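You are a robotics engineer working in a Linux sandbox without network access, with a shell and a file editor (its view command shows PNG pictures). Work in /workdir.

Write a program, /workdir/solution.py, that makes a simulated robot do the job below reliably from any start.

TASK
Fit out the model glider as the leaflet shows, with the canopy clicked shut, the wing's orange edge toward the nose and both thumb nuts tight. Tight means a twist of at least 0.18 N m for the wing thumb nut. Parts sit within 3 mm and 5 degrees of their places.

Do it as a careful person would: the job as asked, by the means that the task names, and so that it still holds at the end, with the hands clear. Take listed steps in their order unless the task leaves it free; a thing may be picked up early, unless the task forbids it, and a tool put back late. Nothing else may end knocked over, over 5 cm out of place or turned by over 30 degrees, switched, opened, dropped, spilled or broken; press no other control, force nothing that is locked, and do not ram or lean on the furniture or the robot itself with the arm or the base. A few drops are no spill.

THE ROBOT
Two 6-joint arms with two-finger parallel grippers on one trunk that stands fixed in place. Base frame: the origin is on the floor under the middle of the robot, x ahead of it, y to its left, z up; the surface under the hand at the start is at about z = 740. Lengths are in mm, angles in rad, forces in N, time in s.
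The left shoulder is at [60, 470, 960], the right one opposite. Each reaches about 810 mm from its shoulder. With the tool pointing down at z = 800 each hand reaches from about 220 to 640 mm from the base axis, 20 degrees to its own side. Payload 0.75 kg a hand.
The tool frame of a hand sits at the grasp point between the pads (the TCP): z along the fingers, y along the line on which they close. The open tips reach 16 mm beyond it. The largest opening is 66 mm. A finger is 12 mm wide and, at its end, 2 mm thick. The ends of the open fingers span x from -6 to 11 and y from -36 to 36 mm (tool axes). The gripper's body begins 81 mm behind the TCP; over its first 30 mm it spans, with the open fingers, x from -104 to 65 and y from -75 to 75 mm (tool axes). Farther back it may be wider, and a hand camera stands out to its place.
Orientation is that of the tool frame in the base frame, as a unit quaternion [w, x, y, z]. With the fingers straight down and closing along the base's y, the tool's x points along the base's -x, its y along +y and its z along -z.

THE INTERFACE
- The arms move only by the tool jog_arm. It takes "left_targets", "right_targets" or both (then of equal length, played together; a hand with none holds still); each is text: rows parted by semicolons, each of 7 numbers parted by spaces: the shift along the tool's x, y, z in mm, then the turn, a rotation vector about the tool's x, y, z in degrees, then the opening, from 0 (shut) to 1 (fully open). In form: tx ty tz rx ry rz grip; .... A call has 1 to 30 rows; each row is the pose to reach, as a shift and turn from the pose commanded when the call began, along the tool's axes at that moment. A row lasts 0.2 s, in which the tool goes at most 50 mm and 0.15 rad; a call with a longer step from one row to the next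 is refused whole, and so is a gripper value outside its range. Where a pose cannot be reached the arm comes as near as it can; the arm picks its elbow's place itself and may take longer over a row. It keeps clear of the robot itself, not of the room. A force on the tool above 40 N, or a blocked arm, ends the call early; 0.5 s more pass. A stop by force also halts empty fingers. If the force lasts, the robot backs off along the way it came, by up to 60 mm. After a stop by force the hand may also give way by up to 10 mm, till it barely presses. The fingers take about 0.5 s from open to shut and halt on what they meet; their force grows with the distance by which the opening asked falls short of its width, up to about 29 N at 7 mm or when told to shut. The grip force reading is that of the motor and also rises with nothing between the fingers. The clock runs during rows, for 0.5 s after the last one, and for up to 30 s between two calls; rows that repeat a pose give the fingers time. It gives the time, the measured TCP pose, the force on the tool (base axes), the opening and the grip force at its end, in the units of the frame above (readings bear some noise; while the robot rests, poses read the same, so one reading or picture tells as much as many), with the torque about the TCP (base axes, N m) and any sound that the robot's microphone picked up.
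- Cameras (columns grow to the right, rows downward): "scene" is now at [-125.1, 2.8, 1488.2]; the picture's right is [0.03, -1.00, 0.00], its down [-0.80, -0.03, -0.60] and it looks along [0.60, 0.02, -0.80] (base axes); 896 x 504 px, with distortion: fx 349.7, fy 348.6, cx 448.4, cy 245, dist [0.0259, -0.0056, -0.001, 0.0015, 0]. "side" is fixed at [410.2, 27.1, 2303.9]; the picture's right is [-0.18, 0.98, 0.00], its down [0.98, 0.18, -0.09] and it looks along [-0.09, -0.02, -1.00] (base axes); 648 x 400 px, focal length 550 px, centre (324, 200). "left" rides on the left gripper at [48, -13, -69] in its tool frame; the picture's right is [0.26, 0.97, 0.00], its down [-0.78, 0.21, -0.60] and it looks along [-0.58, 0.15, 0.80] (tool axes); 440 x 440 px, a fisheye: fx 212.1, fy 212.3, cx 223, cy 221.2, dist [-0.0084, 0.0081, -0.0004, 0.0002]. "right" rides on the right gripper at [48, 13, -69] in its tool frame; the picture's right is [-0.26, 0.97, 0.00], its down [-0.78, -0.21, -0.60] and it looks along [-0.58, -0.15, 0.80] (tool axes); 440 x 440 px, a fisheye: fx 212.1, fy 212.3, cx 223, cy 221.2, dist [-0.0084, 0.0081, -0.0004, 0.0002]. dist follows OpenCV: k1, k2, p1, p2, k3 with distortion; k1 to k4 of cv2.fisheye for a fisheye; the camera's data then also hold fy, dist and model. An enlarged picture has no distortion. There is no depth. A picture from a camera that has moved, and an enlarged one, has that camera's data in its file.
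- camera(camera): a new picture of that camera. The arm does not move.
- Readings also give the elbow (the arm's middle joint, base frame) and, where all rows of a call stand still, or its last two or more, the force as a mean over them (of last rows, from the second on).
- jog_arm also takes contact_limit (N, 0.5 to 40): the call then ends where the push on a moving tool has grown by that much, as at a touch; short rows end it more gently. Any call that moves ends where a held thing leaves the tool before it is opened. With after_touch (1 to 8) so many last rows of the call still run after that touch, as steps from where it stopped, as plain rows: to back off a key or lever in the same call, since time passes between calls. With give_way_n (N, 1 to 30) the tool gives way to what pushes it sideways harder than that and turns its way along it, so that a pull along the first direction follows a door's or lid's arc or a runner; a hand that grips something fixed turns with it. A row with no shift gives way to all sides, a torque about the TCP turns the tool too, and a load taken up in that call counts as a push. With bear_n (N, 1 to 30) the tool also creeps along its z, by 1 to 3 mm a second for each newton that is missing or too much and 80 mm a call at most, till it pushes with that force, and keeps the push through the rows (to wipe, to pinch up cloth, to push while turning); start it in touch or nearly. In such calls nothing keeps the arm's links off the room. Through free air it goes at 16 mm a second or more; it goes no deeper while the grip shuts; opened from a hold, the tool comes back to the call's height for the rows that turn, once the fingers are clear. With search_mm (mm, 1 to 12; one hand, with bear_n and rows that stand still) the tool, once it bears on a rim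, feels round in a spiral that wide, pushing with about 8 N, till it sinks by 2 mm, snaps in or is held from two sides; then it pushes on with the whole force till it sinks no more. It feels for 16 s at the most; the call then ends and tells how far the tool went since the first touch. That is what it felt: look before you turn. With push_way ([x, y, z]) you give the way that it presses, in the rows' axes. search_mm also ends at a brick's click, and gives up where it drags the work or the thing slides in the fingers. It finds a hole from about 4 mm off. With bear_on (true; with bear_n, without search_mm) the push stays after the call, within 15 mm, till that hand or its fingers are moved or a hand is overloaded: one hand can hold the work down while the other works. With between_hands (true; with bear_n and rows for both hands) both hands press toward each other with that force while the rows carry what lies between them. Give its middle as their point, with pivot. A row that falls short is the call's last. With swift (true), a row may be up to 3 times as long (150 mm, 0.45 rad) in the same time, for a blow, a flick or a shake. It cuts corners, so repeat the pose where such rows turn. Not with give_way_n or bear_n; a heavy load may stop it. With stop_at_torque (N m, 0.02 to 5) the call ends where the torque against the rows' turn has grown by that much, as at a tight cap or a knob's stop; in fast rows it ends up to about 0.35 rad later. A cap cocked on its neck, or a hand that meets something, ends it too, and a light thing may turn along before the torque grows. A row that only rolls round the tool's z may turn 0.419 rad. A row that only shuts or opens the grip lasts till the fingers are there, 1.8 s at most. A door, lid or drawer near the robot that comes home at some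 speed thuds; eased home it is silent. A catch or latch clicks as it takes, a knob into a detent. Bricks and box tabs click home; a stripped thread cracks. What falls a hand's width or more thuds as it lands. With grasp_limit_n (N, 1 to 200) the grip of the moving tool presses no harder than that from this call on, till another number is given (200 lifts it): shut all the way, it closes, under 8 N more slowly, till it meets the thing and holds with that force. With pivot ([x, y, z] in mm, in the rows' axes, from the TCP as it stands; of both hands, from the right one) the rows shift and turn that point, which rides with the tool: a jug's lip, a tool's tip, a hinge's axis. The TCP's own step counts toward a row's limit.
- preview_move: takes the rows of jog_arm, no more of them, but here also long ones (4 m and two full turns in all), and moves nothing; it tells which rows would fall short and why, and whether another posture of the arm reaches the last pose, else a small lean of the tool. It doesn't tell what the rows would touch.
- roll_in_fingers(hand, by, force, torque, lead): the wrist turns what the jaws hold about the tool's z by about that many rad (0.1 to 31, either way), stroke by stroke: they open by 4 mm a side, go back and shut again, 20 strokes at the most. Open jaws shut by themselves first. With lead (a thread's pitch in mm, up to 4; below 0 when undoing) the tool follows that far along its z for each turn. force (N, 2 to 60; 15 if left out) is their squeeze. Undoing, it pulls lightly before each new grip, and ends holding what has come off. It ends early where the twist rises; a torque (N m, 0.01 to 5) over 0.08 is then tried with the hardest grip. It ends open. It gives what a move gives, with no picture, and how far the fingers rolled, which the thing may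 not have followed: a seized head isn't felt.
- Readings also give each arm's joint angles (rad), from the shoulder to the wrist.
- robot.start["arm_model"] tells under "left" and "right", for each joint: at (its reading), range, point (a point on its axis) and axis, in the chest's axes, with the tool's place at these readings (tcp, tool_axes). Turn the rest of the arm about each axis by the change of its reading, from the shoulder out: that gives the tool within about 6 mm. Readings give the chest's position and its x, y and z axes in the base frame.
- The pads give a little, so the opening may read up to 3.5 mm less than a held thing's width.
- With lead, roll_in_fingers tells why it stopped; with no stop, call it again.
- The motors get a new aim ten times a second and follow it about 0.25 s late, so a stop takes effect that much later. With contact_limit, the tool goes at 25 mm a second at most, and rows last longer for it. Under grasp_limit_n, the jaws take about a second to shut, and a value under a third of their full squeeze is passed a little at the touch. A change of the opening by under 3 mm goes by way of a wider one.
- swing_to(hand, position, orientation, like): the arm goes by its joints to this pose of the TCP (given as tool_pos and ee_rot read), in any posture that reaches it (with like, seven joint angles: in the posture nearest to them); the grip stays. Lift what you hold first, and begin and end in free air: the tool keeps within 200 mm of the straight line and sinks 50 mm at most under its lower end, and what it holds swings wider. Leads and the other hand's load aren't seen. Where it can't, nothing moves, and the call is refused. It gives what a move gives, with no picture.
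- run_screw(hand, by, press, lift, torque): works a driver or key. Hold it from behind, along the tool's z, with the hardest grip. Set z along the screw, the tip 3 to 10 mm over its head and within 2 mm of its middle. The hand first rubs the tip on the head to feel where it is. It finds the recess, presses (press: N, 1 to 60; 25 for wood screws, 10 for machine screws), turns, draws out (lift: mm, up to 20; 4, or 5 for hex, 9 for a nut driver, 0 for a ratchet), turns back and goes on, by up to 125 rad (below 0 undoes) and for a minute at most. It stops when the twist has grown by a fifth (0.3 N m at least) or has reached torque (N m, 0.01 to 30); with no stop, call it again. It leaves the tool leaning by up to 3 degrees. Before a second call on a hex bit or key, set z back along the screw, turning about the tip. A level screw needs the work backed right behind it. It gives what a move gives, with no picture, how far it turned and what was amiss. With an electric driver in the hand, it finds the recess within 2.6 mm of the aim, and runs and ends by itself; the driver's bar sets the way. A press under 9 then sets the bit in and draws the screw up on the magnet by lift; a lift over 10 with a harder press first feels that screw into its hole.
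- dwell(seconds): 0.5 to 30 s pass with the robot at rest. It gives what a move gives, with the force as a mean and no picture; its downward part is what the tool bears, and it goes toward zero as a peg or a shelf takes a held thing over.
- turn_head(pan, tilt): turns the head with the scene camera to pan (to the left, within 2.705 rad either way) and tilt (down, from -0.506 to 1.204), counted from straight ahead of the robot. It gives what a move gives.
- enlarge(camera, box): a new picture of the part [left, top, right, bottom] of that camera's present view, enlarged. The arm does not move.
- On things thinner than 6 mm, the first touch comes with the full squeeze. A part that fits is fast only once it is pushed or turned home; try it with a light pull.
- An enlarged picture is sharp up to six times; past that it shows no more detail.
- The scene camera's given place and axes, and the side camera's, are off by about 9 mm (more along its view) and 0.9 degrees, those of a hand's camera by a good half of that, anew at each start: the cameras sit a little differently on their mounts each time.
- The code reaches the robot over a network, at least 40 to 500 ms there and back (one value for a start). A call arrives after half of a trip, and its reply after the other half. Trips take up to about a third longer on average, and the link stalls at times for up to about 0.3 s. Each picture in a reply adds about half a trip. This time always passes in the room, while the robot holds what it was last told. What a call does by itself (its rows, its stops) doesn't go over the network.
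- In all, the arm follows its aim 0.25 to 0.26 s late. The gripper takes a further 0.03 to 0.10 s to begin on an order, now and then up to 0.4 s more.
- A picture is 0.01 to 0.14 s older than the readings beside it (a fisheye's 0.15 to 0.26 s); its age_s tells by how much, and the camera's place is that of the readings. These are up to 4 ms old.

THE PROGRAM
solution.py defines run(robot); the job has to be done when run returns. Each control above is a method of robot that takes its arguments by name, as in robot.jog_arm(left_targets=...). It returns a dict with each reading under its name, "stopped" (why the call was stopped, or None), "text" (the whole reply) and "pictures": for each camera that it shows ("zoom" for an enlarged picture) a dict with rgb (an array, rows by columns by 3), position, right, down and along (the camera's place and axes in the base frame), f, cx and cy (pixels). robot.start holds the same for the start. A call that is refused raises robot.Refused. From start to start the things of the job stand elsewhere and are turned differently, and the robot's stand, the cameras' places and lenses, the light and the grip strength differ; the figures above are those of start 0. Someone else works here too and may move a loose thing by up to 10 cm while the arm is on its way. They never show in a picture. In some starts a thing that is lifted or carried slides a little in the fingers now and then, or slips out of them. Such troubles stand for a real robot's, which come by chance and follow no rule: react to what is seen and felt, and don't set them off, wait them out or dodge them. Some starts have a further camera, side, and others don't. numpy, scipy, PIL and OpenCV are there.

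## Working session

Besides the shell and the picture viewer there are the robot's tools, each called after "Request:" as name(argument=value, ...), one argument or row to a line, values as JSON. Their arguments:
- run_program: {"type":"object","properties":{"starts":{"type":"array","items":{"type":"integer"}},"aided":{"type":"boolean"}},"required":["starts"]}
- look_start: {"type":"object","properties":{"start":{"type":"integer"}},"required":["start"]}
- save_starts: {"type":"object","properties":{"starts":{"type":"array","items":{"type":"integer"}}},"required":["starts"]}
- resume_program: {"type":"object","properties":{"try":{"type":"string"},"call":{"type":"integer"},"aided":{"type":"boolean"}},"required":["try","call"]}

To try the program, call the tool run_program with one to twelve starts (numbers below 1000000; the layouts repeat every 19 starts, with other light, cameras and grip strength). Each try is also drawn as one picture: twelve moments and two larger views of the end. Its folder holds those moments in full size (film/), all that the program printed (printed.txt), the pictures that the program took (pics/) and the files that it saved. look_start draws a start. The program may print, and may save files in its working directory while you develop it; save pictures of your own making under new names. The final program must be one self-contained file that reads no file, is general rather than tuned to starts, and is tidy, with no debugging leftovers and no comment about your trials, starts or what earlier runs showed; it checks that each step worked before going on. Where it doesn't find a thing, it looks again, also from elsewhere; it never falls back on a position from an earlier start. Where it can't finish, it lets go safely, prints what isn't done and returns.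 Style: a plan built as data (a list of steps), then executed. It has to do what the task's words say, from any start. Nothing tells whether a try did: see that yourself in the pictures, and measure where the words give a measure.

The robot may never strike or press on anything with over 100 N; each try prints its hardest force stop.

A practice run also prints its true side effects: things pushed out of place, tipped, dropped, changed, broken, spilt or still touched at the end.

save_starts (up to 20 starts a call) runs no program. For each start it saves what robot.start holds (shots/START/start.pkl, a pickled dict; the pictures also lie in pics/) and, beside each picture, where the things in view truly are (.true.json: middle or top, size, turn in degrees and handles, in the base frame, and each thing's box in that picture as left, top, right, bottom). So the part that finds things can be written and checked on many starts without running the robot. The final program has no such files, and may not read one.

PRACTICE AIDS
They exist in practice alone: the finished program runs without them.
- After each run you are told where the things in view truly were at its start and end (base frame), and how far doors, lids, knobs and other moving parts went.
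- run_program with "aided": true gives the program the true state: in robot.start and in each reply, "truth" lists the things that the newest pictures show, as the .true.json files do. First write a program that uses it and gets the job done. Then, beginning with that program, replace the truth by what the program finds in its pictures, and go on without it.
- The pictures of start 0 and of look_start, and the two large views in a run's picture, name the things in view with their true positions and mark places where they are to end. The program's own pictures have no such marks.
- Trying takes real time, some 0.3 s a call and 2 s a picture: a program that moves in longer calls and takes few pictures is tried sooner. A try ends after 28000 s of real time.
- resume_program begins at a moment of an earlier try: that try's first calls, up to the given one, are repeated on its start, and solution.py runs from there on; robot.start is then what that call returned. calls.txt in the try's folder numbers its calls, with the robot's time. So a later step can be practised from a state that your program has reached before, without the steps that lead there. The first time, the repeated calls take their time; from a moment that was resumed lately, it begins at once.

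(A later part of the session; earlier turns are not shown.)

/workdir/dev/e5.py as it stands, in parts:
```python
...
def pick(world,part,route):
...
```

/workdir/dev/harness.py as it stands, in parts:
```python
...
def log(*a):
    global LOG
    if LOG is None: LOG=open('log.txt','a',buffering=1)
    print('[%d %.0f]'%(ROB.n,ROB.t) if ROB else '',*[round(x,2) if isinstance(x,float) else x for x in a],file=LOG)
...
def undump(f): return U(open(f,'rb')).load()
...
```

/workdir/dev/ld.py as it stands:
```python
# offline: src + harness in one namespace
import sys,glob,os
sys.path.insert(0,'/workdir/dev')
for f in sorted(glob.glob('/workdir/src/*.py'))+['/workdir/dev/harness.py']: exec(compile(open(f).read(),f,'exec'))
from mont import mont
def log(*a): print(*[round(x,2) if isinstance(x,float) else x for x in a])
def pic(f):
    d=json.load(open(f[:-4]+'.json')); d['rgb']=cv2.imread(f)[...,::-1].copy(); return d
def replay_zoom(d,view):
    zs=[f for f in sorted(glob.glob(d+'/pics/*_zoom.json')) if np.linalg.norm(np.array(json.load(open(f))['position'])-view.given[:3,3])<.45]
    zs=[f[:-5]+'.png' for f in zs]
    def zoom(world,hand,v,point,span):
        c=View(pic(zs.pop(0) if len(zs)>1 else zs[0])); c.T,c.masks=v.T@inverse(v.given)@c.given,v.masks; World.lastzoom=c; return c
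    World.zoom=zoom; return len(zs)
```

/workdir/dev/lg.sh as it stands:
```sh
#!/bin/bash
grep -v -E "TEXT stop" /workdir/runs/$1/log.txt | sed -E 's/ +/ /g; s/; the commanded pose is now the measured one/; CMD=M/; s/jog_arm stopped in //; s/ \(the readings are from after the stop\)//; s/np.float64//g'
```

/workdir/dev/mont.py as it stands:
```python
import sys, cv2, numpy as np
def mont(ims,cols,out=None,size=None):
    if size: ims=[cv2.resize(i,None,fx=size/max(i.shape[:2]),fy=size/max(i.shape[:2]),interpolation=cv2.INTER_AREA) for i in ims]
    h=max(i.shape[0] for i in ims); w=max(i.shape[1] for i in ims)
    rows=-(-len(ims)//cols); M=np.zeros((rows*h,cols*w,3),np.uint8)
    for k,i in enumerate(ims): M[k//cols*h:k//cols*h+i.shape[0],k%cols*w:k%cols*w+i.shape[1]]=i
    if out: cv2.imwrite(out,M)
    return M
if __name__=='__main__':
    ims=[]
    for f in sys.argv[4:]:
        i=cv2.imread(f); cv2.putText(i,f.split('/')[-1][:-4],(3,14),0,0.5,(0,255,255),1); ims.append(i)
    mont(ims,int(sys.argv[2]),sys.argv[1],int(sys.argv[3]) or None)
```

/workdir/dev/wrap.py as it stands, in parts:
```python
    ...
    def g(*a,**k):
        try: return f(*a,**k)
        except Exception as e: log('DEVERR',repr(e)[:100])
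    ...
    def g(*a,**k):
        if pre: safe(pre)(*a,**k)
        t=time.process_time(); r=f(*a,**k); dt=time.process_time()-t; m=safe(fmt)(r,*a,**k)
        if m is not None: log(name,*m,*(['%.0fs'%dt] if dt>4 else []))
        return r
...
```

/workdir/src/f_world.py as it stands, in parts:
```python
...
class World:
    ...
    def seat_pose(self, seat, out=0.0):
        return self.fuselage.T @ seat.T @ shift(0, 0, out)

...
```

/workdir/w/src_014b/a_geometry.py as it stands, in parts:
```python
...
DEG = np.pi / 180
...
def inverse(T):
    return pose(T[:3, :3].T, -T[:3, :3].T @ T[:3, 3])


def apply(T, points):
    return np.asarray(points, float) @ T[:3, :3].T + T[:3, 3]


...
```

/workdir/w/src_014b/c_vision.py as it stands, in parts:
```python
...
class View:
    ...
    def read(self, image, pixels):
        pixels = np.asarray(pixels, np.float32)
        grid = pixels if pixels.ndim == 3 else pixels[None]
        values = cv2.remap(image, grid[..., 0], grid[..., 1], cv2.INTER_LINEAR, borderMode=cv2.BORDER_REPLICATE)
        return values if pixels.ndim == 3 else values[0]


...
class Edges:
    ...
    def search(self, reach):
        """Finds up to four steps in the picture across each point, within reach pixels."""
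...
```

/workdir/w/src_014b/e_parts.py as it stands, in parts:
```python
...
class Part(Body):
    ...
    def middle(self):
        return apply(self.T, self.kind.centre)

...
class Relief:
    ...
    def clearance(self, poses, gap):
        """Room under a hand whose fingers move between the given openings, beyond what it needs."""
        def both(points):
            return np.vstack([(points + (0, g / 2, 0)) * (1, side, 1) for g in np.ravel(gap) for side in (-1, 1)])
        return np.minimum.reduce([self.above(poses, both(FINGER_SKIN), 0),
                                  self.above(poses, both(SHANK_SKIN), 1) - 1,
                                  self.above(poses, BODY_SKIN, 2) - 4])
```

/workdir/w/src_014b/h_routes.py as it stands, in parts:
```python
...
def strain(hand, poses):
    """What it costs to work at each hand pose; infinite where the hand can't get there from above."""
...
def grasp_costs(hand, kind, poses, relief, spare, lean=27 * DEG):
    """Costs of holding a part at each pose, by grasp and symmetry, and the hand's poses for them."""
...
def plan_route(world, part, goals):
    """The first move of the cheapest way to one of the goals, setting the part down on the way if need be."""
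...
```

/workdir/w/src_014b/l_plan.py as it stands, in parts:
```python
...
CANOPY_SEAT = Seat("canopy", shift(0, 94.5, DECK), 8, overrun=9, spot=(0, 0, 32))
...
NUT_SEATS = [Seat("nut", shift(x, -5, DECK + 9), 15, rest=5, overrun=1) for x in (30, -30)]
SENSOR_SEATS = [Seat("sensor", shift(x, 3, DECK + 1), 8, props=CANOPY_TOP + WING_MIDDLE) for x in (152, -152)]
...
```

View /workdir/w/m3.png

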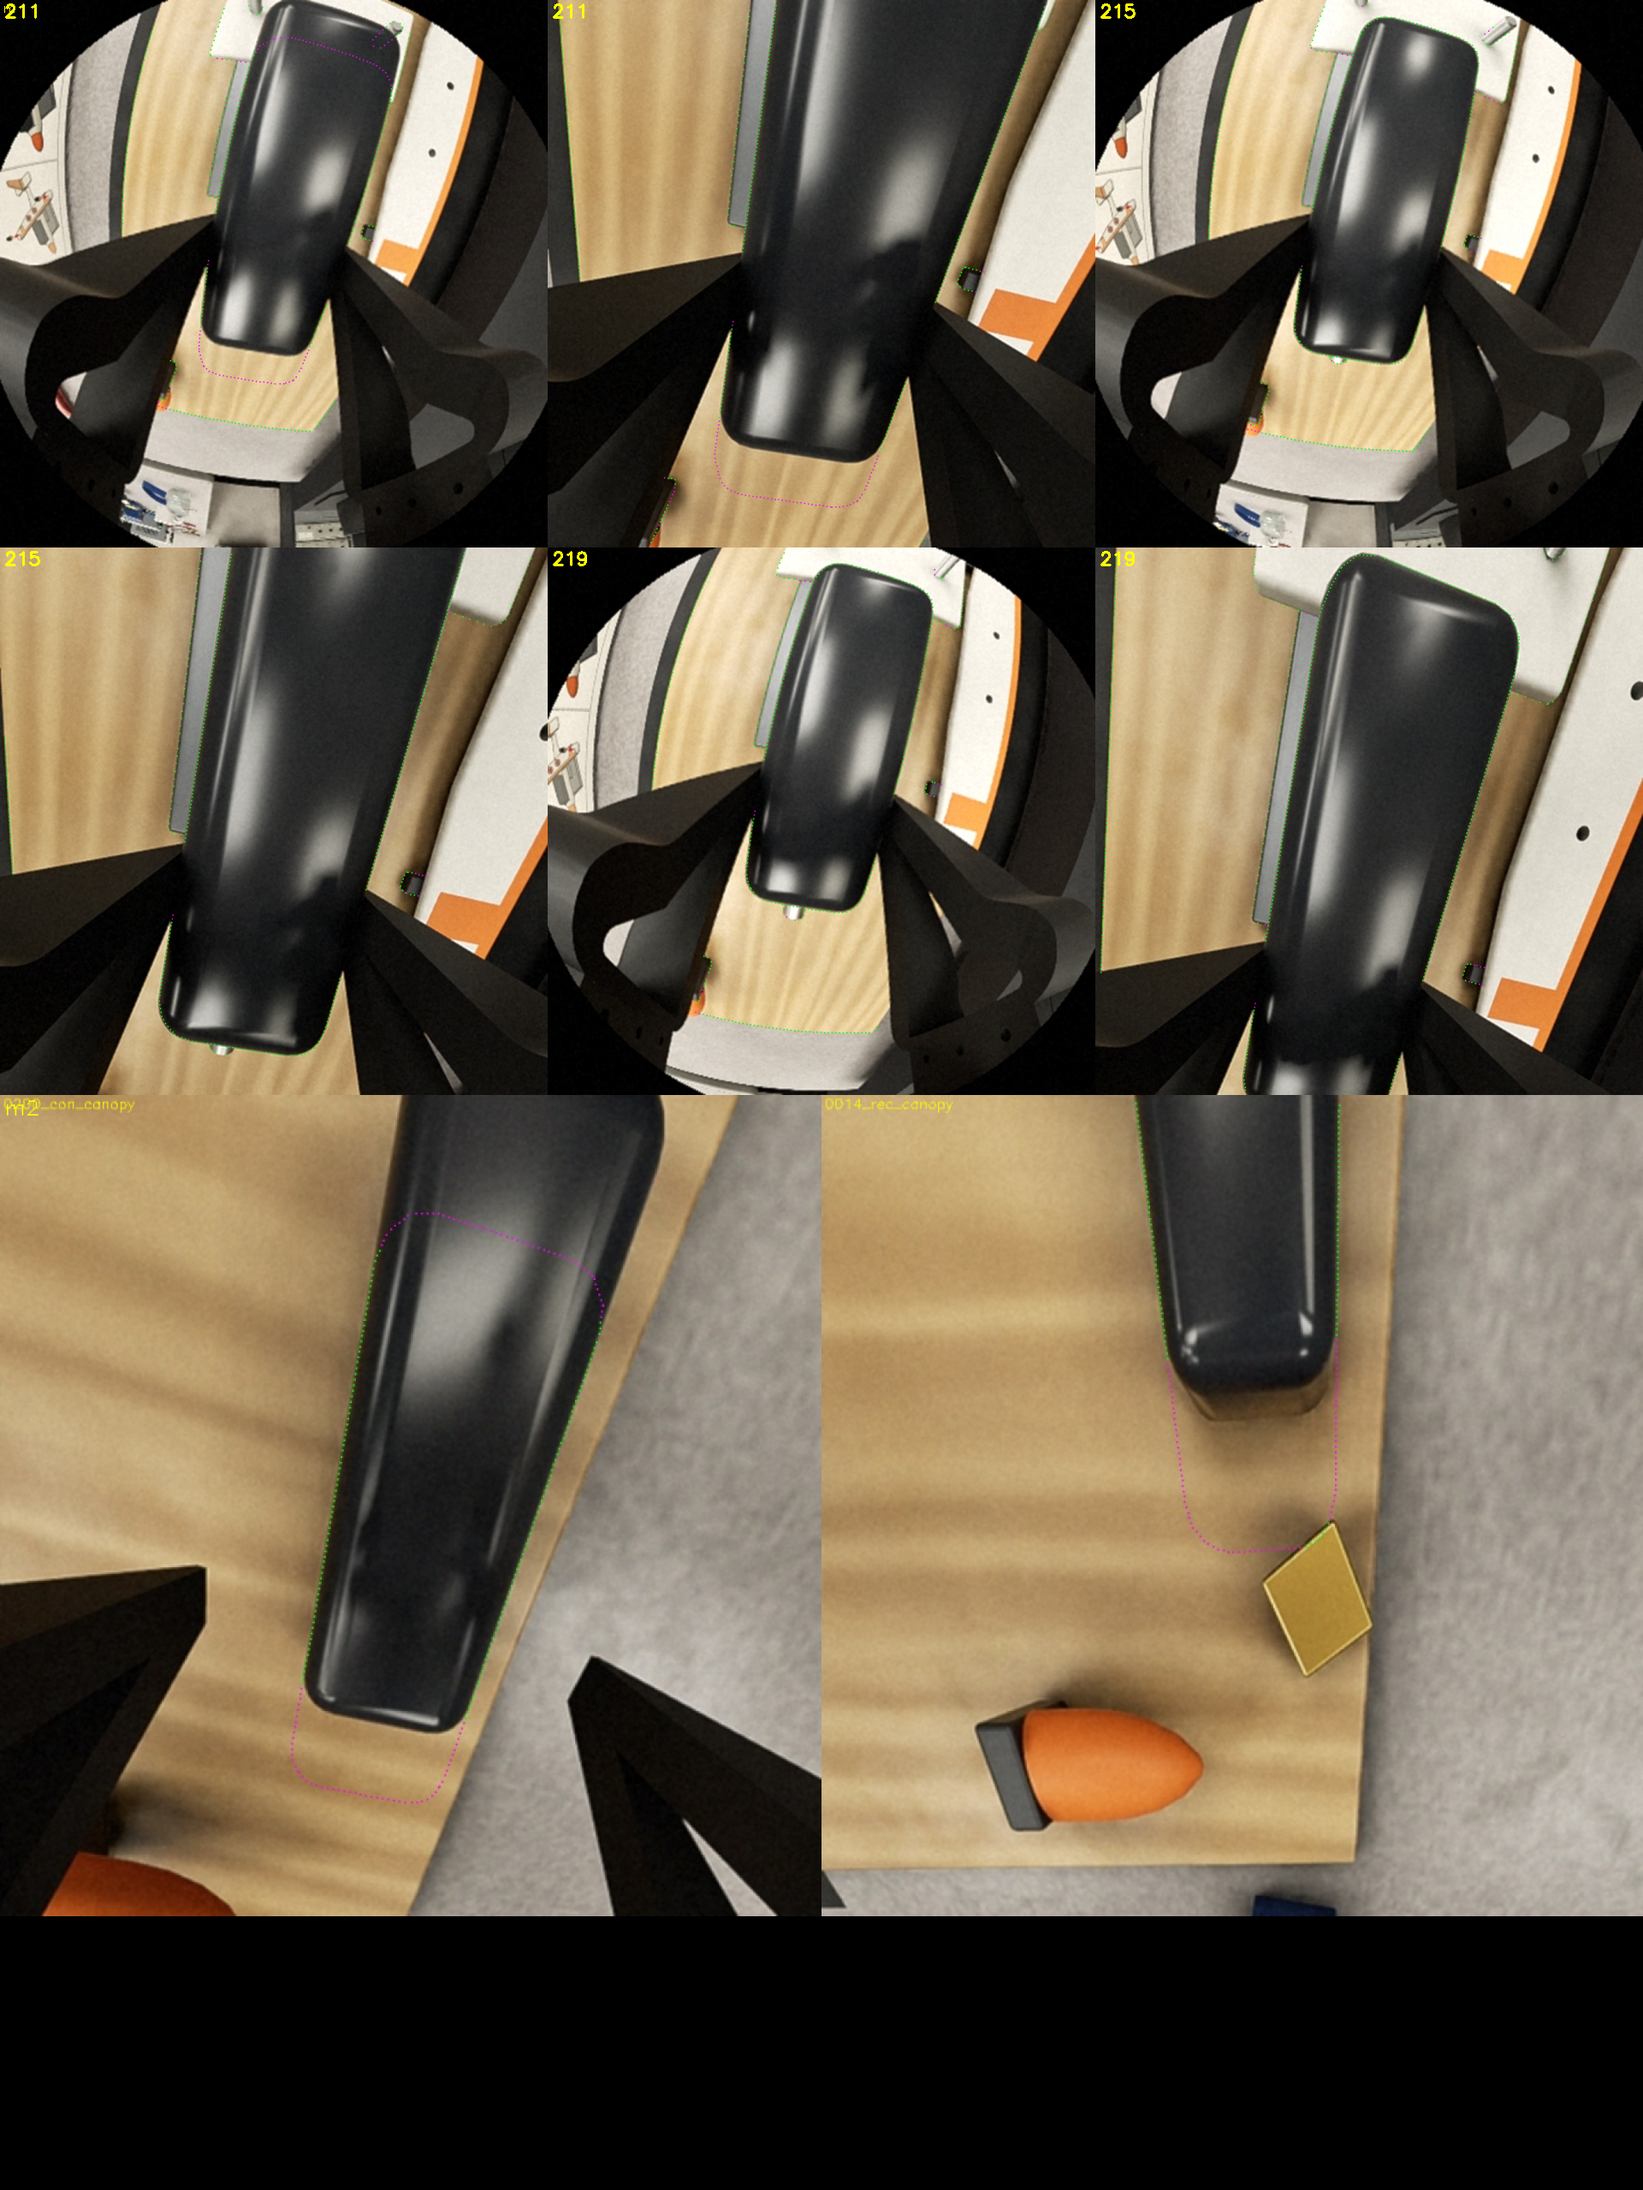

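```bash
cd /workdir; dev/lg.sh 014_start43 | awk -F'[][ ]' '$2>=95 && $2<=420' | grep -v -E "creep" | cut -c1-190 | grep -v -E "\] (push|look) " | head -150
```

```text
[95 188] grip 66.0 66.0 [-8.6 -6 79.4]
[97 191] grip 66.0 66.0 [-9.1 -7.7 118.6]
[98 191] see r d [0 -0.2 -0.2 0 0 -0.1] fus [1.4 -1.2 0.8] sup 0.58
[99 191] measure_seating wing sup 0.82 out -0.1 beside 0.5 turned 0.2
[99 191] ===== put the far thumb nut on
[99 191] plan_route nut 0.54 right z [-.21 -.32 -.92] w 25.5 stage None
[99 191] plan_route nut 1.1 right z [.14 .48 -.87] w 25.5 stage None
[101 198] see r d [0.5 -0.6 0.1 -0.1 0 0.1] fus [1.4 -1.2 0.8] sup None
[102 198] recognise nut [-58 -458 -5] 0.0 [-58.7 -441.2 0.9] up[1.00 .00 .00]
[103 198] recognise nut [-12.4 -503.5 -12] 0.71 [-14.2 -501.3 -4.4] up[.00 -.00 1.00]
[103 198] confirm nut False [-14.2 -501.3 -4.4] up[.00 -.00 1.00] 0.71
[103 198] pick_up nut False gap 66.0 [1.1 1.1 4.1]
[103 198] plan_route nut 0.5 right z [-.03 -.38 -.92] w 25.5 stage None
[103 198] plan_route nut 1.1 right z [.14 .48 -.87] w 25.5 stage None
[105 205] see r d [0.3 0.7 0.1 0 0 0] fus [1.4 -1.2 0.8] sup None
[106 205] confirm nut True [-13.4 -500.5 -4.4] up[.00 .00 1.00] 0.79
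[110 211] see r d [0.4 0.7 0.5 0 -0.1 0] fus [1.4 -1.2 0.8] sup None
[113 215] grip 0.0 23.1 [-12.6 -500.5 -3.6]
[114 217] pick_up nut True gap 23.1 [1.7 0.7 -5.4]
[117 222] see r d [-0.3 -0.6 -0.5 -0.1 0.1 -0.1] fus [1.6 -0.9 0.9] sup 0.6 hold [-1.5 -0.1 0 0.3 0.8 0.1] 0.72
[121 226] see r d [-0.1 -0.1 0 0 0 0] fus [1.6 -0.7 0.9] sup 0.63 hold [-0.3 0 -0.3 0.1 0.8 0.1] 0.73
[125 234] line_up [-0.6 -2.8 14.7] rot [-0.3 1.9 -0.3] F [-8.3 -6.8 -0.1]
[127 238] try_mouth [3.1 2.7 13.4] rot [0.5 1.5 0.3] F [1.9 2.7 6.8]
[129 238] see r d [-0.2 -0.1 -0.3 0 0 0] fus [1.7 -0.5 0.8] sup 0.65 hold [0 0.1 0 0.1 0.5 0.1] 0.75
[130 244] STOPPED row 3 (right hand): it sank and bears again, or is held from two sides; CMD=M
[130 244] TEXT the right tool went since the first touch: [3.5, 1.0, -5.0]
[130 244] feel_for_mouth [5.9 3 7.8] rot [0.8 1.8 0.1] F [-0.5 -0.1 7.1]
[132 244] see r d [0 0.2 0.3 0 -0.1 0] fus [1.6 -0.6 0.8] sup 0.66 hold [-0.1 -0.1 0.1 0.1 0 0.1] 0.75
[133 248] back_off [5.8 3.2 18.1] rot [0.6 2.2 0] F [0.7 -1 -4.8]
[137 251] see r d [-0.4 -0.1 -0.4 0 0.1 -0.1] fus [1.5 -0.7 0.9] sup 0.65 hold [0 -0.1 0 0.1 0 0.1] 0.74
[139 256] line_up [0.6 0 16.6] rot [-0.8 0.3 0.1] F [-6.2 -5.7 0]
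[141 259] try_mouth [2.3 2.4 13.5] rot [-0.2 0.3 -0.1] F [-6.9 -7.3 4.5]
[143 259] see r d [-0.1 0 -0.1 0 0 0] fus [1.5 -0.6 0.8] sup 0.67 hold [0 0.2 -0.1 0.1 -0.1 0] 0.74
[144 266] STOPPED row 3 (right hand): it sank and bears again, or is held from two sides; CMD=M
[144 266] TEXT the right tool went since the first touch: [3.5, 2.4, -5.0]
[144 266] feel_for_mouth [5.8 4.9 8.1] rot [0.2 -0.2 -0.7] F [-0.5 -0.3 6.7]
[146 266] see r d [0.1 0 0.2 0 -0.1 0] fus [1.5 -0.6 0.9] sup 0.68 hold [-0.1 -0.1 0.1 0.1 0.1 0.1] 0.75
[147 270] back_off [6.6 5.2 20.7] rot [0.1 0 -0.7] F [-2.5 -2.2 -4.5]
[151 273] see r d [-0.1 -0.1 -0.3 0 0 0] fus [1.4 -0.5 0.9] sup 0.65 hold [0.1 0 0 0.1 -0.1 0] 0.74
[155 281] line_up [0.2 0.6 19] rot [0.2 0.5 0] F [-2.7 -2.3 1.4]
[157 285] try_mouth [2.4 0.7 13.1] rot [0.2 0.1 -0.3] F [-2.1 -2.6 4.7]
[159 285] see r d [0 -0.1 -0.1 0 0 0] fus [1.4 -0.5 0.9] sup 0.66 hold [-0.1 0 0 0.1 0 0] 0.75
[160 292] STOPPED row 3 (right hand): it sank and bears again, or is held from two sides; CMD=M
[160 292] TEXT the right tool went since the first touch: [3.6, 2.0, -5.0]
[160 292] feel_for_mouth [6.5 3.6 8.3] rot [0.7 -0.3 -0.5] F [0.7 0.9 7]
[162 292] see r d [0 0 0.1 0 0 0] fus [1.5 -0.4 0.9] sup 0.66 hold [0 0 0.1 0.1 0.1 0] 0.75
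[163 295] back_off [5.6 4.5 19.5] rot [0.6 0.3 -0.1] F [8.3 8.1 -2.4]
[166 297] see r d [-0.1 0.1 -0.1 0 0 0] fus [1.4 -0.5 0.9] sup 0.67 hold [0 0 -0.1 0.1 0 0] 0.73
[169 304] line_up [-0.1 0.3 18.6] rot [-0.4 0.4 0.2] F [-0.4 -0.6 2]
[171 307] try_mouth [2.3 1.8 13.2] rot [-0.1 -0.1 0] F [3.3 3.6 5.3]
[173 307] see r d [-0.1 0 -0.2 0 0 0] fus [1.5 -0.5 0.9] sup 0.67 hold [0.1 0 0 0.1 0.1 0] 0.75
[174 315] STOPPED row 3 (right hand): it sank and bears again, or is held from two sides; CMD=M
[174 315] TEXT the right tool went since the first touch: [3.4, 2.2, -5.0]
[174 315] feel_for_mouth [6 4.2 8] rot [0.3 -0.6 -0.4] F [-0.7 -0.6 6.7]
[176 315] see r d [0 0 0.3 0 0 0] fus [1.5 -0.2 0.9] sup 0.67 hold [-0.1 0 0.1 0 0.1 0] 0.75
[177 318] back_off [6.8 5.8 21.9] rot [0.4 -0.2 -0.5] F [-2.5 -2 -4.1]
[180 320] see r d [-0.2 0 -0.2 0 0 0] fus [1.4 -0.3 0.9] sup 0.65 hold [0 0 0 0.1 -0.1 0] 0.75
[182 325] line_up [0 -0.8 16.7] rot [-0.5 0.5 0.1] F [-10.9 -12.9 -0.1]
[184 329] try_mouth [2 2 13.3] rot [0.1 0.1 0.1] F [-6.7 -7.3 3.9]
[186 329] see r d [0.1 0 0 0 0 0] fus [1.4 -0.4 0.9] sup 0.67 hold [0.1 0 0 0.1 0.1 0] 0.74
[187 336] STOPPED row 3 (right hand): it sank and bears again, or is held from two sides; CMD=M
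[187 336] TEXT the right tool went since the first touch: [3.4, 1.6, -5.0]
[187 336] feel_for_mouth [6.3 4.6 8.4] rot [0.7 -0.5 -0.5] F [0 0 6.8]
[189 336] see r d [-0.1 -0.1 -0.1 0 0 0] fus [1.6 -0.5 0.9] sup 0.67 hold [-0.1 0 0.1 0 0.2 0] 0.75
[190 340] back_off [4.9 4.1 17] rot [0.3 0.3 -0.3] F [2.5 3.8 -4.2]
[191 341] back_off [4.8 4.3 20.1] rot [0.3 0.2 -0.4] F [2.2 3.8 -4.7]
[191 341] TROUBLE Trouble("the nut won't go into its place")
[193 343] grip 66.0 66.0 [-153.1 509.4 297.6]
[197 346] see r d [0 -0.3 -0.1 0 0 -0.1] fus [1.6 -0.3 0.9] sup 0.65 hold [0 0 0.1 0.1 0.2 0] 0.75
[200 351] see r d [0 0.6 -0.1 0.1 0 -0.2] fus [1.7 -0.1 0.9] sup 0.31 hold [-0.2 0 -0.1 0.1 0.1 0.1] 0.74
[205 360] grip 47.1 47.3 [-109.1 -161.9 7.9]
[207 363] grip 66.0 66.0 [-108.2 -161.1 54.1]
[207 363] set_down right
[209 366] see r d [-0.4 0.1 -0.2 0 0.1 0] fus [1.7 -0.6 0.7] sup 0.53
[209 366] plan_route nut 0.51 right z [-.10 .37 -.92] w 25.5 stage None
[209 366] plan_route nut 1.11 right z [.14 .48 -.87] w 25.5 stage None
[212 377] see r d [1.1 0.2 0.1 0.1 -0.2 0.1] fus [1.6 -0.4 0.6] sup None
[213 377] confirm nut True [-107.9 -163 7.4] up[-.00 .00 1.00] 0.77
[216 381] see r d [-1 0 -0.5 0 0.2 0.1] fus [1.6 -0.5 0.7] sup None
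[220 387] grip 0.0 23.1 [-108.6 -162.8 9.3]
[221 388] pick_up nut True gap 23.1 [-0.3 -0.3 -6]
[224 392] see r d [-0.1 -0.4 0.1 -0.1 0 0] fus [1.6 -0.5 0.9] sup 0.52 hold [-1.2 -1.9 -0.7 -0.6 1 0.2] 0.77
[228 397] see r d [0.2 0 -0.1 0 0 0] fus [1.6 -0.5 0.9] sup 0.56 hold [-0.2 -0.2 -0.1 -0.3 0.5 0.1] 0.77
[232 405] line_up [0.9 0.7 17] rot [0.1 -0.1 -0.1] F [8.9 6.4 -0.8]
[233 408] try_mouth [-1.8 -0.7 7.7] rot [-0.7 0.8 0.1] F [-6 -5.2 3]
[235 408] see r d [-0.1 0 0 0 0 0] fus [1.5 -0.6 0.9] sup 0.57 hold [-0.1 -0.1 0 -0.5 0.4 0] 0.76
[239 412] see r d [0 -0.1 0.1 0 0 0] fus [1.8 -0.4 0.9] sup 0.57 hold [-0.1 -0.1 -0.1 -0.4 0.3 0] 0.77
[240 416] push_home [-2.9 -1 5.8] rot [-1.9 1.9 0.3] F [-12.2 -8.7 -0.6]
[241 417] grip 47.1 47.3 [40.8 -3.2 100.3]
[243 420] grip 66.0 66.0 [39 -4.4 135.8]
[244 420] see r d [0 0 -0.2 0 0 0] fus [1.9 -0.2 0.8] sup 0.51
[245 420] measure_seating nut sup 0.80 out 5.2 beside 1.5 turned 0.8
[245 420] ===== tighten the far thumb nut
[245 420] plan_strokes right 14 lean 24
[247 428] see r d [0.5 0.3 0.2 0.1 -0.1 0] fus [1.4 -0.4 0.8] sup 0.46
[248 428] measure_seating nut sup 0.73 out 5.5 beside 0.6 turned 0.5
[252 436] grip 0.0 23.1 [42.3 -8.3 98.1]
[253 440] twist 0.15 gap 23.1 [38 -4.4 97.5] yaw 1.453 [-12.3 -15.5 -0.4]
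[254 441] grip 44.0 44.0 [38.8 -4.3 96.9]
[254 441] turn_nut out 5.5 (np.int64(14), False)
[256 445] see r d [0.3 -0.2 -0.1 0 0 0] fus [2.6 -0.6 0.9] sup 0.43
[257 445] measure_seating nut sup 0.77 out 5.4 beside 0.2 turned 0.2
[260 450] grip 0.0 23.1 [42.9 -8.9 97.9]
[261 457] twist 0.16 gap 23.1 [38.7 -4.5 96.9] yaw 1.445 [-9.7 -15.4 -1.4]
[262 458] grip 44.0 44.0 [39 -1.9 97.3]
[262 458] turn_nut out 5.37 (np.int64(14), False)
[264 462] see r d [0.3 -0.2 0 0 0 0] fus [3.4 -0.5 1.1] sup 0.44
[265 462] measure_seating nut sup 0.77 out 5.2 beside 0.1 turned 0.2
[270 470] grip 0.0 23.3 [44 -7.4 96.5]
[271 475] twist 0.14 gap 23.1 [40.5 -3.7 96.2] yaw 1.450 [-13.5 -17 -2.1]
[272 476] grip 44.0 44.0 [39.7 -1.3 96.5]
[272 476] turn_nut out 5.24 (np.int64(14), False)
[274 480] see r d [0.3 -0.1 0.1 0 0 0] fus [4.2 -0.6 1.3] sup 0.49
[275 480] measure_seating nut sup 0.76 out 4.9 beside 0.1 turned 0.2
[279 486] grip 0.0 23.5 [43.5 -9.2 96.5]
[280 492] twist 0.16 gap 23.1 [39.7 -3.5 96] yaw 1.468 [-11.2 -14.9 -3.2]
[281 493] grip 44.0 44.0 [40.5 -3.2 96.5]
[281 493] turn_nut out 4.87 (np.int64(14), False)
[283 498] see r d [0.1 -0.2 -0.2 0 0 0] fus [4.9 -0.4 1.4] sup 0.5
[284 498] measure_seating nut sup 0.76 out 4.7 beside 0.1 turned 0.2
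[289 505] grip 0.0 24.1 [44.4 -6.8 98.2]
[290 511] twist 0.16 gap 23.1 [41.9 -4 97.2] yaw 1.458 [-8.1 -11.6 1.5]
[291 512] grip 44.0 44.0 [39.9 -4.4 94.2]
[291 512] turn_nut out 4.68 (np.int64(14), False)
[293 516] see r d [0.2 -0.1 -0.1 0 0 0] fus [5.1 -0.4 1.4] sup 0.47
[294 516] measure_seating nut sup 0.79 out 4.6 beside 0.1 turned 0.2
[299 524] grip 0.0 23.1 [45.1 -8.5 99.8]
[300 531] twist 0.19 gap 23.0 [42.4 -2.4 98.9] yaw 1.439 [-10.2 -13.8 0.4]
[301 532] grip 44.0 44.0 [41.7 -3.3 98.5]
[301 532] turn_nut out 4.59 (np.int64(14), False)
[303 537] see r d [0 -0.1 0.3 0 0 0] fus [7.1 0.7 2.2] sup 0.48
[304 537] measure_seating nut sup 0.77 out 4.5 beside 0.1 turned 0.2
[309 544] grip 0.0 23.5 [48.1 -6.7 93.6]
[310 550] twist 0.16 gap 23.1 [43.4 -1.5 92.8] yaw 1.478 [-12.6 -16 -1.7]
[311 551] grip 44.0 44.0 [44.1 -1.8 95.8]
[311 551] turn_nut out 4.55 (np.int64(14), False)
[313 555] see r d [0.1 -0.1 -0.4 0 0 0] fus [8 0.7 2.5] sup 0.5
[314 555] measure_seating nut sup 0.77 out 4.0 beside 0.1 turned 0.2
[319 564] grip 0.0 23.3 [47.4 -7.6 95.9]
[320 570] twist 0.16 gap 23.1 [42.6 -2 95] yaw 1.462 [-10.9 -14.6 -1.6]
[321 571] grip 44.0 44.0 [43.2 -2 90.9]
[321 571] turn_nut out 4.03 (np.int64(14), False)
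[323 575] see r d [0.2 -0.1 -0.1 0 0 0] fus [8.2 0.6 2.7] sup 0.5
[324 575] measure_seating nut sup 0.76 out 3.8 beside 0.2 turned 0.2
[329 583] grip 0.0 23.5 [48.3 -6.7 93.2]
[330 588] twist 0.21 gap 23.1 [45.1 -1 92.8] yaw 1.465 [-10.8 -14.2 -1.5]
[331 589] grip 44.0 44.0 [44.6 -1.6 92.7]
[331 589] turn_nut out 3.75 (np.int64(14), False)
[333 593] see r d [0.1 -0.1 0 0 0 0] fus [9.7 1.4 3.2] sup 0.51
[334 593] measure_seating nut sup 0.77 out 3.5 beside 0.2 turned 0.2
```

```bash
cd /workdir; dev/lg.sh 014_start38 | awk '/tighten the far/,/near thumb nut on/' | grep -v -E "creep|grip 44" | cut -c1-150 | tail -75
```

```text
[395 652] turn_nut out 4.79 (np.int64(37), False)
[398 662] see r d [0 0.1 -0.1 0.1 0 -0.1] fus [6.8 0.6 1] sup 0.63
[399 662] measure_seating nut sup 0.73 out 4.2 beside 0.9 turned 0.4
[403 669] grip 0.0 23.1 [51.6 -4.1 97.9]
[405 680] twist 0.11 gap 23.1 [44.8 2 97.4] yaw 0.163 [2.1 2.9 -0.1]
[406 681] turn_nut out 4.15 (np.int64(37), False)
[409 690] see r d [-0.1 0.2 0.1 0.1 0 0] fus [7.5 0.9 1.3] sup 0.62
[410 690] measure_seating nut sup 0.71 out 3.4 beside 0.8 turned 0.4
[412 695] grip 0.0 23.1 [50.5 -3.5 98.2]
[414 706] twist 0.09 gap 23.1 [44.1 -0.1 97.7] yaw 0.170 [-0.8 -0.1 0.5]
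[415 708] turn_nut out 3.35 (np.int64(37), False)
[418 717] see r d [-0.2 0.1 0 0 0 -0.1] fus [7.1 1 1.1] sup 0.64
[419 717] measure_seating nut sup 0.73 out 2.6 beside 0.9 turned 0.6
[422 723] grip 0.0 23.1 [51.1 -3.5 97]
[424 732] twist 0.12 gap 23.1 [44.7 1.3 96.7] yaw 0.147 [-6.9 -9.2 -2.8]
[425 733] turn_nut out 2.57 (np.int64(37), False)
[428 742] see r d [-0.8 -0.1 -0.2 -0.1 0.2 -0.1] fus [7.7 1 1.3] sup 0.65
[429 742] measure_seating nut sup 0.70 out 2.0 beside 1.4 turned 0.6
[434 750] grip 0.0 23.1 [52 -3.3 96.3]
[436 764] twist 0.11 gap 23.1 [45 2.8 96] yaw 0.179 [6.9 8.3 0]
[437 765] turn_nut out 1.98 (np.int64(37), False)
[440 774] see r d [0.4 0 0 0 0 -0.1] fus [8.4 1.1 1.8] sup 0.65
[441 774] measure_seating nut sup 0.72 out 1.0 beside 0.6 turned 0.4
[446 782] grip 0.0 23.1 [52.9 -2.1 96]
[449 803] twist 0.13 gap 23.1 [45.8 2.1 95.5] yaw 0.182 [-6.3 -8.3 -1.7]
[450 804] turn_nut out 0.96 (np.int64(37), False)
[453 813] see r d [-0.2 0.1 0.1 0 0.1 0] fus [9 1.7 1.9] sup 0.69
[454 813] measure_seating nut sup 0.72 out 0.3 beside 0.6 turned 0.6
[456 817] grip 0.0 23.1 [52 -2.6 94.5]
[459 840] twist 0.14 gap 23.1 [44.5 0.3 94.4] yaw 0.167 [-7.2 -7.4 -2.1]
[460 841] turn_nut out 0.31 (np.int64(37), False)
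[463 851] see r d [0.2 0.1 -0.2 0 0 0] fus [7.6 0.8 1.1] sup 0.68
[464 851] measure_seating nut sup 0.71 out -0.3 beside 0.7 turned 0.6
[469 859] grip 0.0 23.1 [51.2 -3.7 94]
[470 863] STOPPED row 8 (right hand): the torque grew by the amount asked; CMD=M
[470 863] twist -0.19 gap 23.1 [50.1 -7.5 93.9] yaw -1.845 [4.4 5.8 2.6]
[471 864] twist 0.2 gap 23.1 [50.1 -7.6 93.9] yaw -1.854 [3.3 3.2 1.6]
[472 866] twist 0.33 gap 23.1 [50 -7.6 93.9] yaw -1.878 [1.8 1.2 1.5]
[473 867] twist 0.33 gap 23.1 [50 -7.9 93.9] yaw -1.900 [1.9 1.9 1.1]
[474 868] twist 0.31 gap 23.1 [49.9 -8 93.9] yaw -1.928 [0.5 -0.2 0.6]
[475 870] twist 0.27 gap 23.1 [49.9 -8.2 93.9] yaw -1.955 [0.3 -0.2 0.9]
[476 871] twist 0.3 gap 23.1 [50.6 -7.7 93.9] yaw -1.975 [7.4 8 2.7]
[477 872] twist 0.31 gap 23.1 [50.6 -7.9 93.9] yaw -2.002 [5.1 4.2 1]
[478 874] twist 0.37 gap 23.1 [50.3 -8.3 93.9] yaw -2.026 [-4.7 -6.9 0.3]
[479 875] twist 0.33 gap 23.1 [50.5 -8.4 93.9] yaw -2.054 [5.8 5.6 1.9]
[480 876] twist 0.33 gap 23.1 [49.8 -9.1 93.8] yaw -2.071 [2.5 1 0.1]
[481 878] twist 0.28 gap 23.5 [50 -9.3 93.8] yaw -2.102 [10.1 10.4 3.5]
[483 880] turn_nut out 0.0 (np.int64(6), False)
[485 882] see r d [-0.3 0.1 0 0 0.1 -0.1] fus [6 0.4 0.2] sup 0.68
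[486 882] measure_seating nut sup 0.72 out -0.3 beside 0.8 turned 0.4
[491 891] grip 0.0 23.8 [50.8 -4.7 95.2]
[492 893] STOPPED row 4 (right hand): the held thing left the tool; CMD=M
[493 894] turn_nut out 0.0 (np.int64(2), False)
[495 896] see r d [0 0.1 -0.1 0 0 0] fus [0.2 -1.4 -2.4] sup 0.68
[496 896] measure_seating nut sup 0.69 out -0.2 beside 0.9 turned 0.4
[499 902] grip 0.0 24.1 [43.5 -8.1 94.4]
[500 905] STOPPED row 9 (right hand): the held thing left the tool; CMD=M
[501 906] turn_nut out 0.0 (np.int64(4), False)
[503 908] see r d [0.2 0.3 0.1 0.1 -0.1 0] fus [-6.4 -3.2 -5.5] sup 0.67
[504 908] measure_seating nut sup 0.71 out -0.3 beside 0.5 turned 0.3
[507 914] grip 0.0 24.1 [37.2 -11.4 94.4]
[508 916] STOPPED row 8 (right hand): the held thing left the tool; CMD=M
[509 918] turn_nut out 0.0 (np.int64(4), False)
[511 920] see r d [-0.1 -0.1 -0.1 0 0 0] fus [-12 -3.6 -7.9] sup 0.69
[512 920] measure_seating nut sup 0.74 out -0.3 beside 0.8 turned 0.3
[514 924] grip 0.0 24.1 [30.9 -13.1 93]
[515 926] STOPPED row 4 (right hand): the torque grew by the amount asked; CMD=M
[515 926] twist -0.15 gap 23.5 [32.7 -14 93.1] yaw -1.712 [6.3 6.5 2.2]
[516 927] twist 0.3 gap 23.5 [32.8 -13.8 93.1] yaw -1.715 [-2.2 -3.6 0.1]
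[517 928] twist 0.43 gap 23.5 [32.8 -14.3 93.1] yaw -1.744 [2.9 2.5 1.5]
[518 929] turn_nut out 0.0 (np.int64(2), True)
[520 932] grip 66.0 65.6 [31.1 -14.8 118.9]
[521 932] see r d [-0.1 -0.1 0.1 0 0.1 0] fus [-12.1 -3.3 -8] sup 0.65
[522 932] measure_seating nut sup 0.71 out -0.8 beside 0.8 turned 0.6
[522 932] ===== put the near thumb nut on
```

```bash
cd /workdir; cat > w/q3.py <<'E'
import re,glob,sys
for f in sorted(glob.glob('/workdir/runs/014_start*/log.txt')):
    print(f.split('/')[3]); cur=[]; free=[]; fus=None
    for l in open(f):
        if '=====' in l:
            if cur or free: print('   free',' '.join(free)); 
            cur=[]; free=[]
        m=re.search(r'twist (\S+) gap (\S+) \[(.*?)\] yaw (\S+)',l)
        if m: cur.append((float(m[1]),float(m[4]),float(m[2])))
        if 'left the tool' in l: print('   LEFT')
        if 'plan_strokes' in l: print('  ',l.strip())
        m=re.search(r'see \w d .* fus (\[.*?\])',l)
        if m:
            if fus=='want': print('      ->',m[1])
            fus=m[1]
        if 'turn_nut' in l:
            if len(cur)==1: free.append('%.2f'%cur[0][0])
            elif cur: print('     ',fus,' '.join('%.2f@%.0f'%(t,-(y-cur[0][1])*57.3) for t,y,g in cur),'gap',cur[-1][2],l.split('turn_nut')[1].strip().replace('np.int64','')); fus='want'
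            cur=[]
E
python3 w/q3.py
```

```text
014_start38
   [372 596] plan_strokes right 37 lean 0
      [7.6 0.8 1.1] -0.19@-0 0.20@1 0.33@2 0.33@3 0.31@5 0.27@6 0.30@7 0.31@9 0.37@10 0.33@12 0.33@13 0.28@15 gap 23.5 out 0.0 ((6), False)
      -> [6 0.4 0.2]
   LEFT
   LEFT
   LEFT
      [-12 -3.6 -7.9] -0.15@-0 0.30@0 0.43@2 gap 23.5 out 0.0 ((2), True)
      -> [-12.1 -3.3 -8]
   free 0.09 0.08 0.11 0.09 0.12 0.11 0.13 0.14
   [584 1067] plan_strokes right 37 lean 0
      [-12.3 -3.1 -8] -0.17@-0 0.27@0 0.37@1 0.39@3 gap 23.1 out 0.15 ((4), True)
      -> [-12.6 -3 -8.2]
   free 0.10 0.08 0.12 0.12 0.12 0.16 0.12 0.22
014_start40
014_start42
   [435 652] plan_strokes right 37 lean 0
      [-5.6 -2.9 -3.8] -0.26@-0 0.26@0 0.29@2 0.18@3 0.35@4 0.34@6 0.36@7 0.40@9 0.41@10 gap 23.0 out 0.0 ((8), True)
      -> [-5.4 -2 -3.7]
   free 0.07 0.12 0.11 0.13 0.11 0.15 0.12 0.19
   [580 976] plan_strokes right 37 lean 0
      [-8.7 -2.7 -4.4] -0.24@-0 0.26@0 0.25@1 0.27@3 0.32@4 0.34@6 0.38@7 0.30@8 0.30@10 0.37@11 0.41@13 gap 23.0 out 0.0 ((6), True)
      -> [-8.8 -2.3 -4.5]
   free 0.15 0.13 0.13 0.13 0.18 0.14 0.12 0.14
014_start43
   [245 420] plan_strokes right 14 lean 24
   LEFT
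   [346 612] plan_strokes right 12 lean 24
   [439 778] plan_strokes right 13 lean 30
014_start44
   [389 572] plan_strokes right 37 lean 0
      [-2.5 -8.6 -4] -0.21@-0 0.25@0 0.23@1 0.35@3 0.29@4 0.29@6 0.40@7 0.35@8 0.34@10 0.34@11 0.36@13 0.42@14 gap 23.2 out 0.0 ((4), True)
      -> [-2.8 -8.2 -4.1]
   free 0.14 0.07 0.15 0.11 0.11 0.17 0.10 0.24
   [594 989] plan_strokes right 37 lean 0
      [-4.4 -8.5 -4.7] -0.06@-0 0.32@0 0.43@2 gap 23.2 out 0.0 ((10), True)
      -> [-4 -7.8 -4.6]
   free 0.12 0.15 0.13 0.13 0.15 0.17 0.15 0.13
014_start47
   [142 266] plan_strokes left 14 lean 24
      [1.5 -1.9 0.5] -0.23@-0 0.33@0 0.31@2 0.33@3 0.35@5 0.30@6 0.26@7 0.31@9 0.33@10 0.32@12 0.37@13 0.38@14 gap 23.9 out 0.1 ((6), True)
      -> [1.6 -1.6 0.6]
   free 0.12 0.06 0.15 0.11 0.11 0.08 0.18 0.19 0.15 0.13 0.17 0.15 0.11 0.09 0.11 0.13 0.14 0.20 0.16 0.11 0.15 0.09 0.13 0.13 0.18
   [441 890] plan_strokes left 15 lean 6
      [-0.2 -1.8 0.8] -0.25@-0 0.25@0 0.36@2 0.37@3 gap 23.4 out 0.07 ((10), True)
      -> [-4.3 0.4 -1.2]
   free 0.13 0.15 0.13 0.15 0.10 0.11 0.17 0.15 0.12 0.12 0.13 0.13 0.13 0.12 0.14 0.15 0.11 0.14 0.17 0.15 0.14 0.14
014_start48
   [364 525] plan_strokes left 37 lean 0
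      [-2.6 4.2 -0.9] -0.19@-0 0.30@0 0.27@2 0.30@3 0.32@4 0.32@6 0.38@7 0.37@8 gap 23.2 out 0.0 ((6), True)
      -> [-3 3.9 -1]
   free 0.13 0.16 0.11 0.13 0.10 0.15 0.15 0.14
014_start49
   [386 579] plan_strokes right 37 lean 0
      [3.1 -7.2 -8.3] -0.24@-0 0.27@0 0.32@1 0.32@3 0.35@4 0.38@6 0.32@7 0.44@8 gap 23.2 out 0.0 ((5), True)
      -> [2.7 -6.5 -8.3]
   free 0.17 0.08 0.15 0.12 0.12 0.09 0.15 0.20
   [530 882] plan_strokes right 37 lean 0
      [2.6 -9.1 -8.3] -0.31@-0 0.27@0 0.26@1 0.26@3 0.33@4 0.26@6 0.40@7 0.36@8 gap 23.2 out 0.0 ((4), True)
      -> [2.2 -9.2 -8.1]
   free 0.18 0.15 0.14 0.18 0.12 0.12 0.17 0.19
   LEFT
014_start51
014_start52
   [147 250] plan_strokes left 11 lean 30
      [15.2 2.5 3.8] -0.19@-0 0.11@1 0.11@2 0.16@3 0.13@5 0.17@6 0.16@8 0.13@9 0.15@11 0.10@12 0.13@14 0.11@15 gap 24.5 out 1.64 ((5), False)
      -> [14.6 3.5 3.2]
      [14.3 4.9 4.2] -0.09@-0 0.13@1 0.11@3 0.06@4 0.11@5 0.08@7 0.12@8 0.07@10 0.08@11 0.09@12 0.05@14 0.09@15 gap 23.0 out 0.31 ((8), False)
      -> [9.3 5.9 3.2]
      [9.3 5.9 3.2] -0.07@-0 0.01@1 0.16@2 0.17@4 0.18@5 0.16@7 0.14@8 0.16@10 -0.02@11 0.15@12 0.14@14 0.15@15 gap 23.0 out 0.25 ((5), False)
      -> [8.4 7.8 1.8]
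   LEFT
      [13.6 3.3 -1.6] -0.17@-0 0.21@0 0.32@2 0.35@3 0.42@4 gap 23.0 out 0.0 ((4), True)
      -> [13.8 3.9 -1.6]
   free 0.11 0.11 0.08 0.11 0.14 0.11 0.13 0.09 0.12 0.15 0.15 0.13 0.20 0.10 0.14 0.12 0.12 0.14 0.18 0.14 0.10 0.15 0.16 0.16 0.09 0.12 0.10
   [537 895] plan_strokes left 12 lean 18
      [15 3.8 -1.5] 0.00@-0 0.14@1 0.09@3 0.10@4 0.09@5 0.16@7 0.14@8 0.11@10 0.06@11 0.11@12 0.15@14 0.12@16 gap 23.0 out 1.03 ((8), False)
      -> [15.8 3.6 -1.4]
      [13.3 6.2 -2.8] -0.01@-0 0.31@0 0.42@2 gap 23.0 out 0.0 ((12), True)
      -> [12.6 6.9 -2.9]
   free 0.13 0.11 0.13 0.12 0.12 0.13 0.16 0.15 0.11 0.06 0.15 0.13 0.11 0.06 0.11 0.12 0.08 0.12 0.14 0.09 0.14 0.12 0.12 0.14
014_start53
014_start55
   [393 635] plan_strokes right 37 lean 0
      [2.6 -24 -5.7] -0.33@-0 0.32@0 0.31@2 0.35@3 0.41@4 0.40@6 gap 23.2 out 0.0 ((11), True)
      -> [1.3 -25.3 -6.5]
   free 0.19 0.13 0.14 0.10 0.17 0.18 0.11 0.15
   [537 962] plan_strokes right 37 lean 0
      [0 -32.8 -4.8] 0.35@-0 0.35@-0 0.26@1 0.26@3 0.24@5 0.29@6 0.30@7 0.31@8 0.30@10 0.32@11 0.36@13 0.43@14 gap 23.2 out 0.26 ((37), True)
      -> [0.8 -32.7 -4.8]
   free 0.16 0.14 0.14 0.15 0.14 0.13 0.12
```

```bash
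cd /workdir; cat > w/q4.py <<'E'
exec(open('/workdir/dev/ld.py').read())
def last_world(run,title):
    for f in sorted(glob.glob(f'/workdir/runs/{run}/ck/step*.pkl'))[::-1]:
        w,t=undump(f)
        if title in t: return w
def why(w,part,seat):
    relief,kind=w.relief(part),part.kind
    print(part.name,part.middle().round(),'up',part.T[2,:3].round(2),'axis',part.T[:3,2].round(2),'base',apply(inverse(w.base),part.middle()).round())
    for hand in w.hands.values():
        c,H=grasp_costs(hand,kind,part.T[None],relief,10); g=grasp_costs(hand,kind,w.seat_pose(seat,seat.rest)[None],relief,6)[0]
        H=H.reshape(-1,4,4); ok=(H[:,2,2]<-0.3)&(np.abs(H[:,2,1])<np.sin(27*DEG)); st=strain(hand,H[ok]); room=relief.clearance(H[ok][np.isfinite(st)],(17,27)) if np.isfinite(st).any() else [-99]
        print('  ',hand.side,'pick',c.min().round(2),np.isfinite(c).sum(),'goal',g.min().round(2),'reachable',np.isfinite(st).sum(),'best room',np.max(room).round(1))
    r=plan_route(w,part,w.seat_pose(seat,seat.rest)[None]); print('   route',r and (r.cost,r.hand.side,r.pick[:3,2],r.grasp.width,None if r.staging is None else (r.staging[:3,3],r.staging[2,:3])))
if __name__=='__main__':
  for run,title,name,seat in (('014_start38','near wingtip','sensor',SENSOR_SEATS[1]),('014_start55','near wingtip','sensor',SENSOR_SEATS[1]),('014_start49','near wingtip','sensor',SENSOR_SEATS[1]),('014_start52','far wingtip sensor','sensor',SENSOR_SEATS[0])):
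    w=last_world(run,title); print(run)
    for p in w.parts:
        if p.name==name and not p.seat and p.T is not None: why(w,p,seat)
  for run,name,seat in (('014_start48','nut',NUT_SEATS[1]),('014_start40','canopy',CANOPY_SEAT),('014_start52','canopy',CANOPY_SEAT)):
    w=undump(sorted(glob.glob(f'/workdir/runs/{run}/ck/seen*.pkl'))[-1])[0]; print(run)
    for p in w.parts:
        if p.name==name and not p.seat and p.T is not None: why(w,p,seat)
E
python3 w/q4.py
```

```text
014_start38
sensor [ 143. -482.   -3.] up [0. 1. 0.] axis [-0.85 -0.53  0.  ] base [ 541. -524.  748.]
   left pick inf 0 goal 0.33 reachable 0 best room -99
   right pick inf 0 goal 0.33 reachable 26 best room -27.5
   route None
014_start55
sensor [ -98. -443.   -0.] up [ 0.91  0.23 -0.34] axis [-0.02 -0.94 -0.34] base [ 303. -487.  751.]
   left pick inf 0 goal 0.5 reachable 0 best room -99
   right pick 1.39 1 goal 0.33 reachable 47 best room 1.1
   route None
014_start49
sensor [ -62. -479.   -3.] up [-0.  1.  0.] axis [ 0.13 -0.99  0.  ] base [ 330. -578.  748.]
   left pick inf 0 goal 0.63 reachable 0 best room -99
   right pick 1.24 9 goal 0.33 reachable 35 best room 4.9
   route (np.float64(9.512956833950838), 'right', array([ 0.02, -0.13, -0.99]), 19.5, (array([-122.73,  147.27,    8.49]), array([0., 1., 0.])))
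014_start52
sensor [ 170. -271.    6.] up [0. 0. 1.] axis [0. 0. 1.] base [ 663. -266.  758.]
   left pick inf 0 goal 3.35 reachable 0 best room -99
   right pick 0.64 10 goal inf reachable 26 best room 10.4
   route None
sensor [ -74. -467.    6.] up [0. 0. 1.] axis [0. 0. 1.] base [ 418. -461.  759.]
   left pick inf 0 goal 3.35 reachable 0 best room -99
   right pick 0.02 39 goal inf reachable 169 best room 11.4
   route None
014_start48
nut [ 221. -404.   -4.] up [-0. -0.  1.] axis [0. 0. 1.] base [ 609. -342.  747.]
   left pick inf 0 goal 0.0 reachable 0 best room -99
   right pick inf 0 goal 0.16 reachable 211 best room -75.4
   route None
014_start40
canopy [ 17.  91. 119.] up [-1. -0. -0.] axis [-1.    0.01 -0.  ] base [370.   1. 871.]
   left pick 0.28 19 goal 0.02 reachable 19 best room 18.9
   right pick 0.27 17 goal 0.02 reachable 19 best room 18.9
   route None
014_start52
canopy [-132.   27.   19.] up [ 1.   -0.04  0.06] axis [-1.   -0.04  0.06] base [363.  33. 772.]
   left pick 0.32 12 goal 0.09 reachable 20 best room 16.1
   right pick inf 0 goal inf reachable 16 best room -9.8
   route None
```

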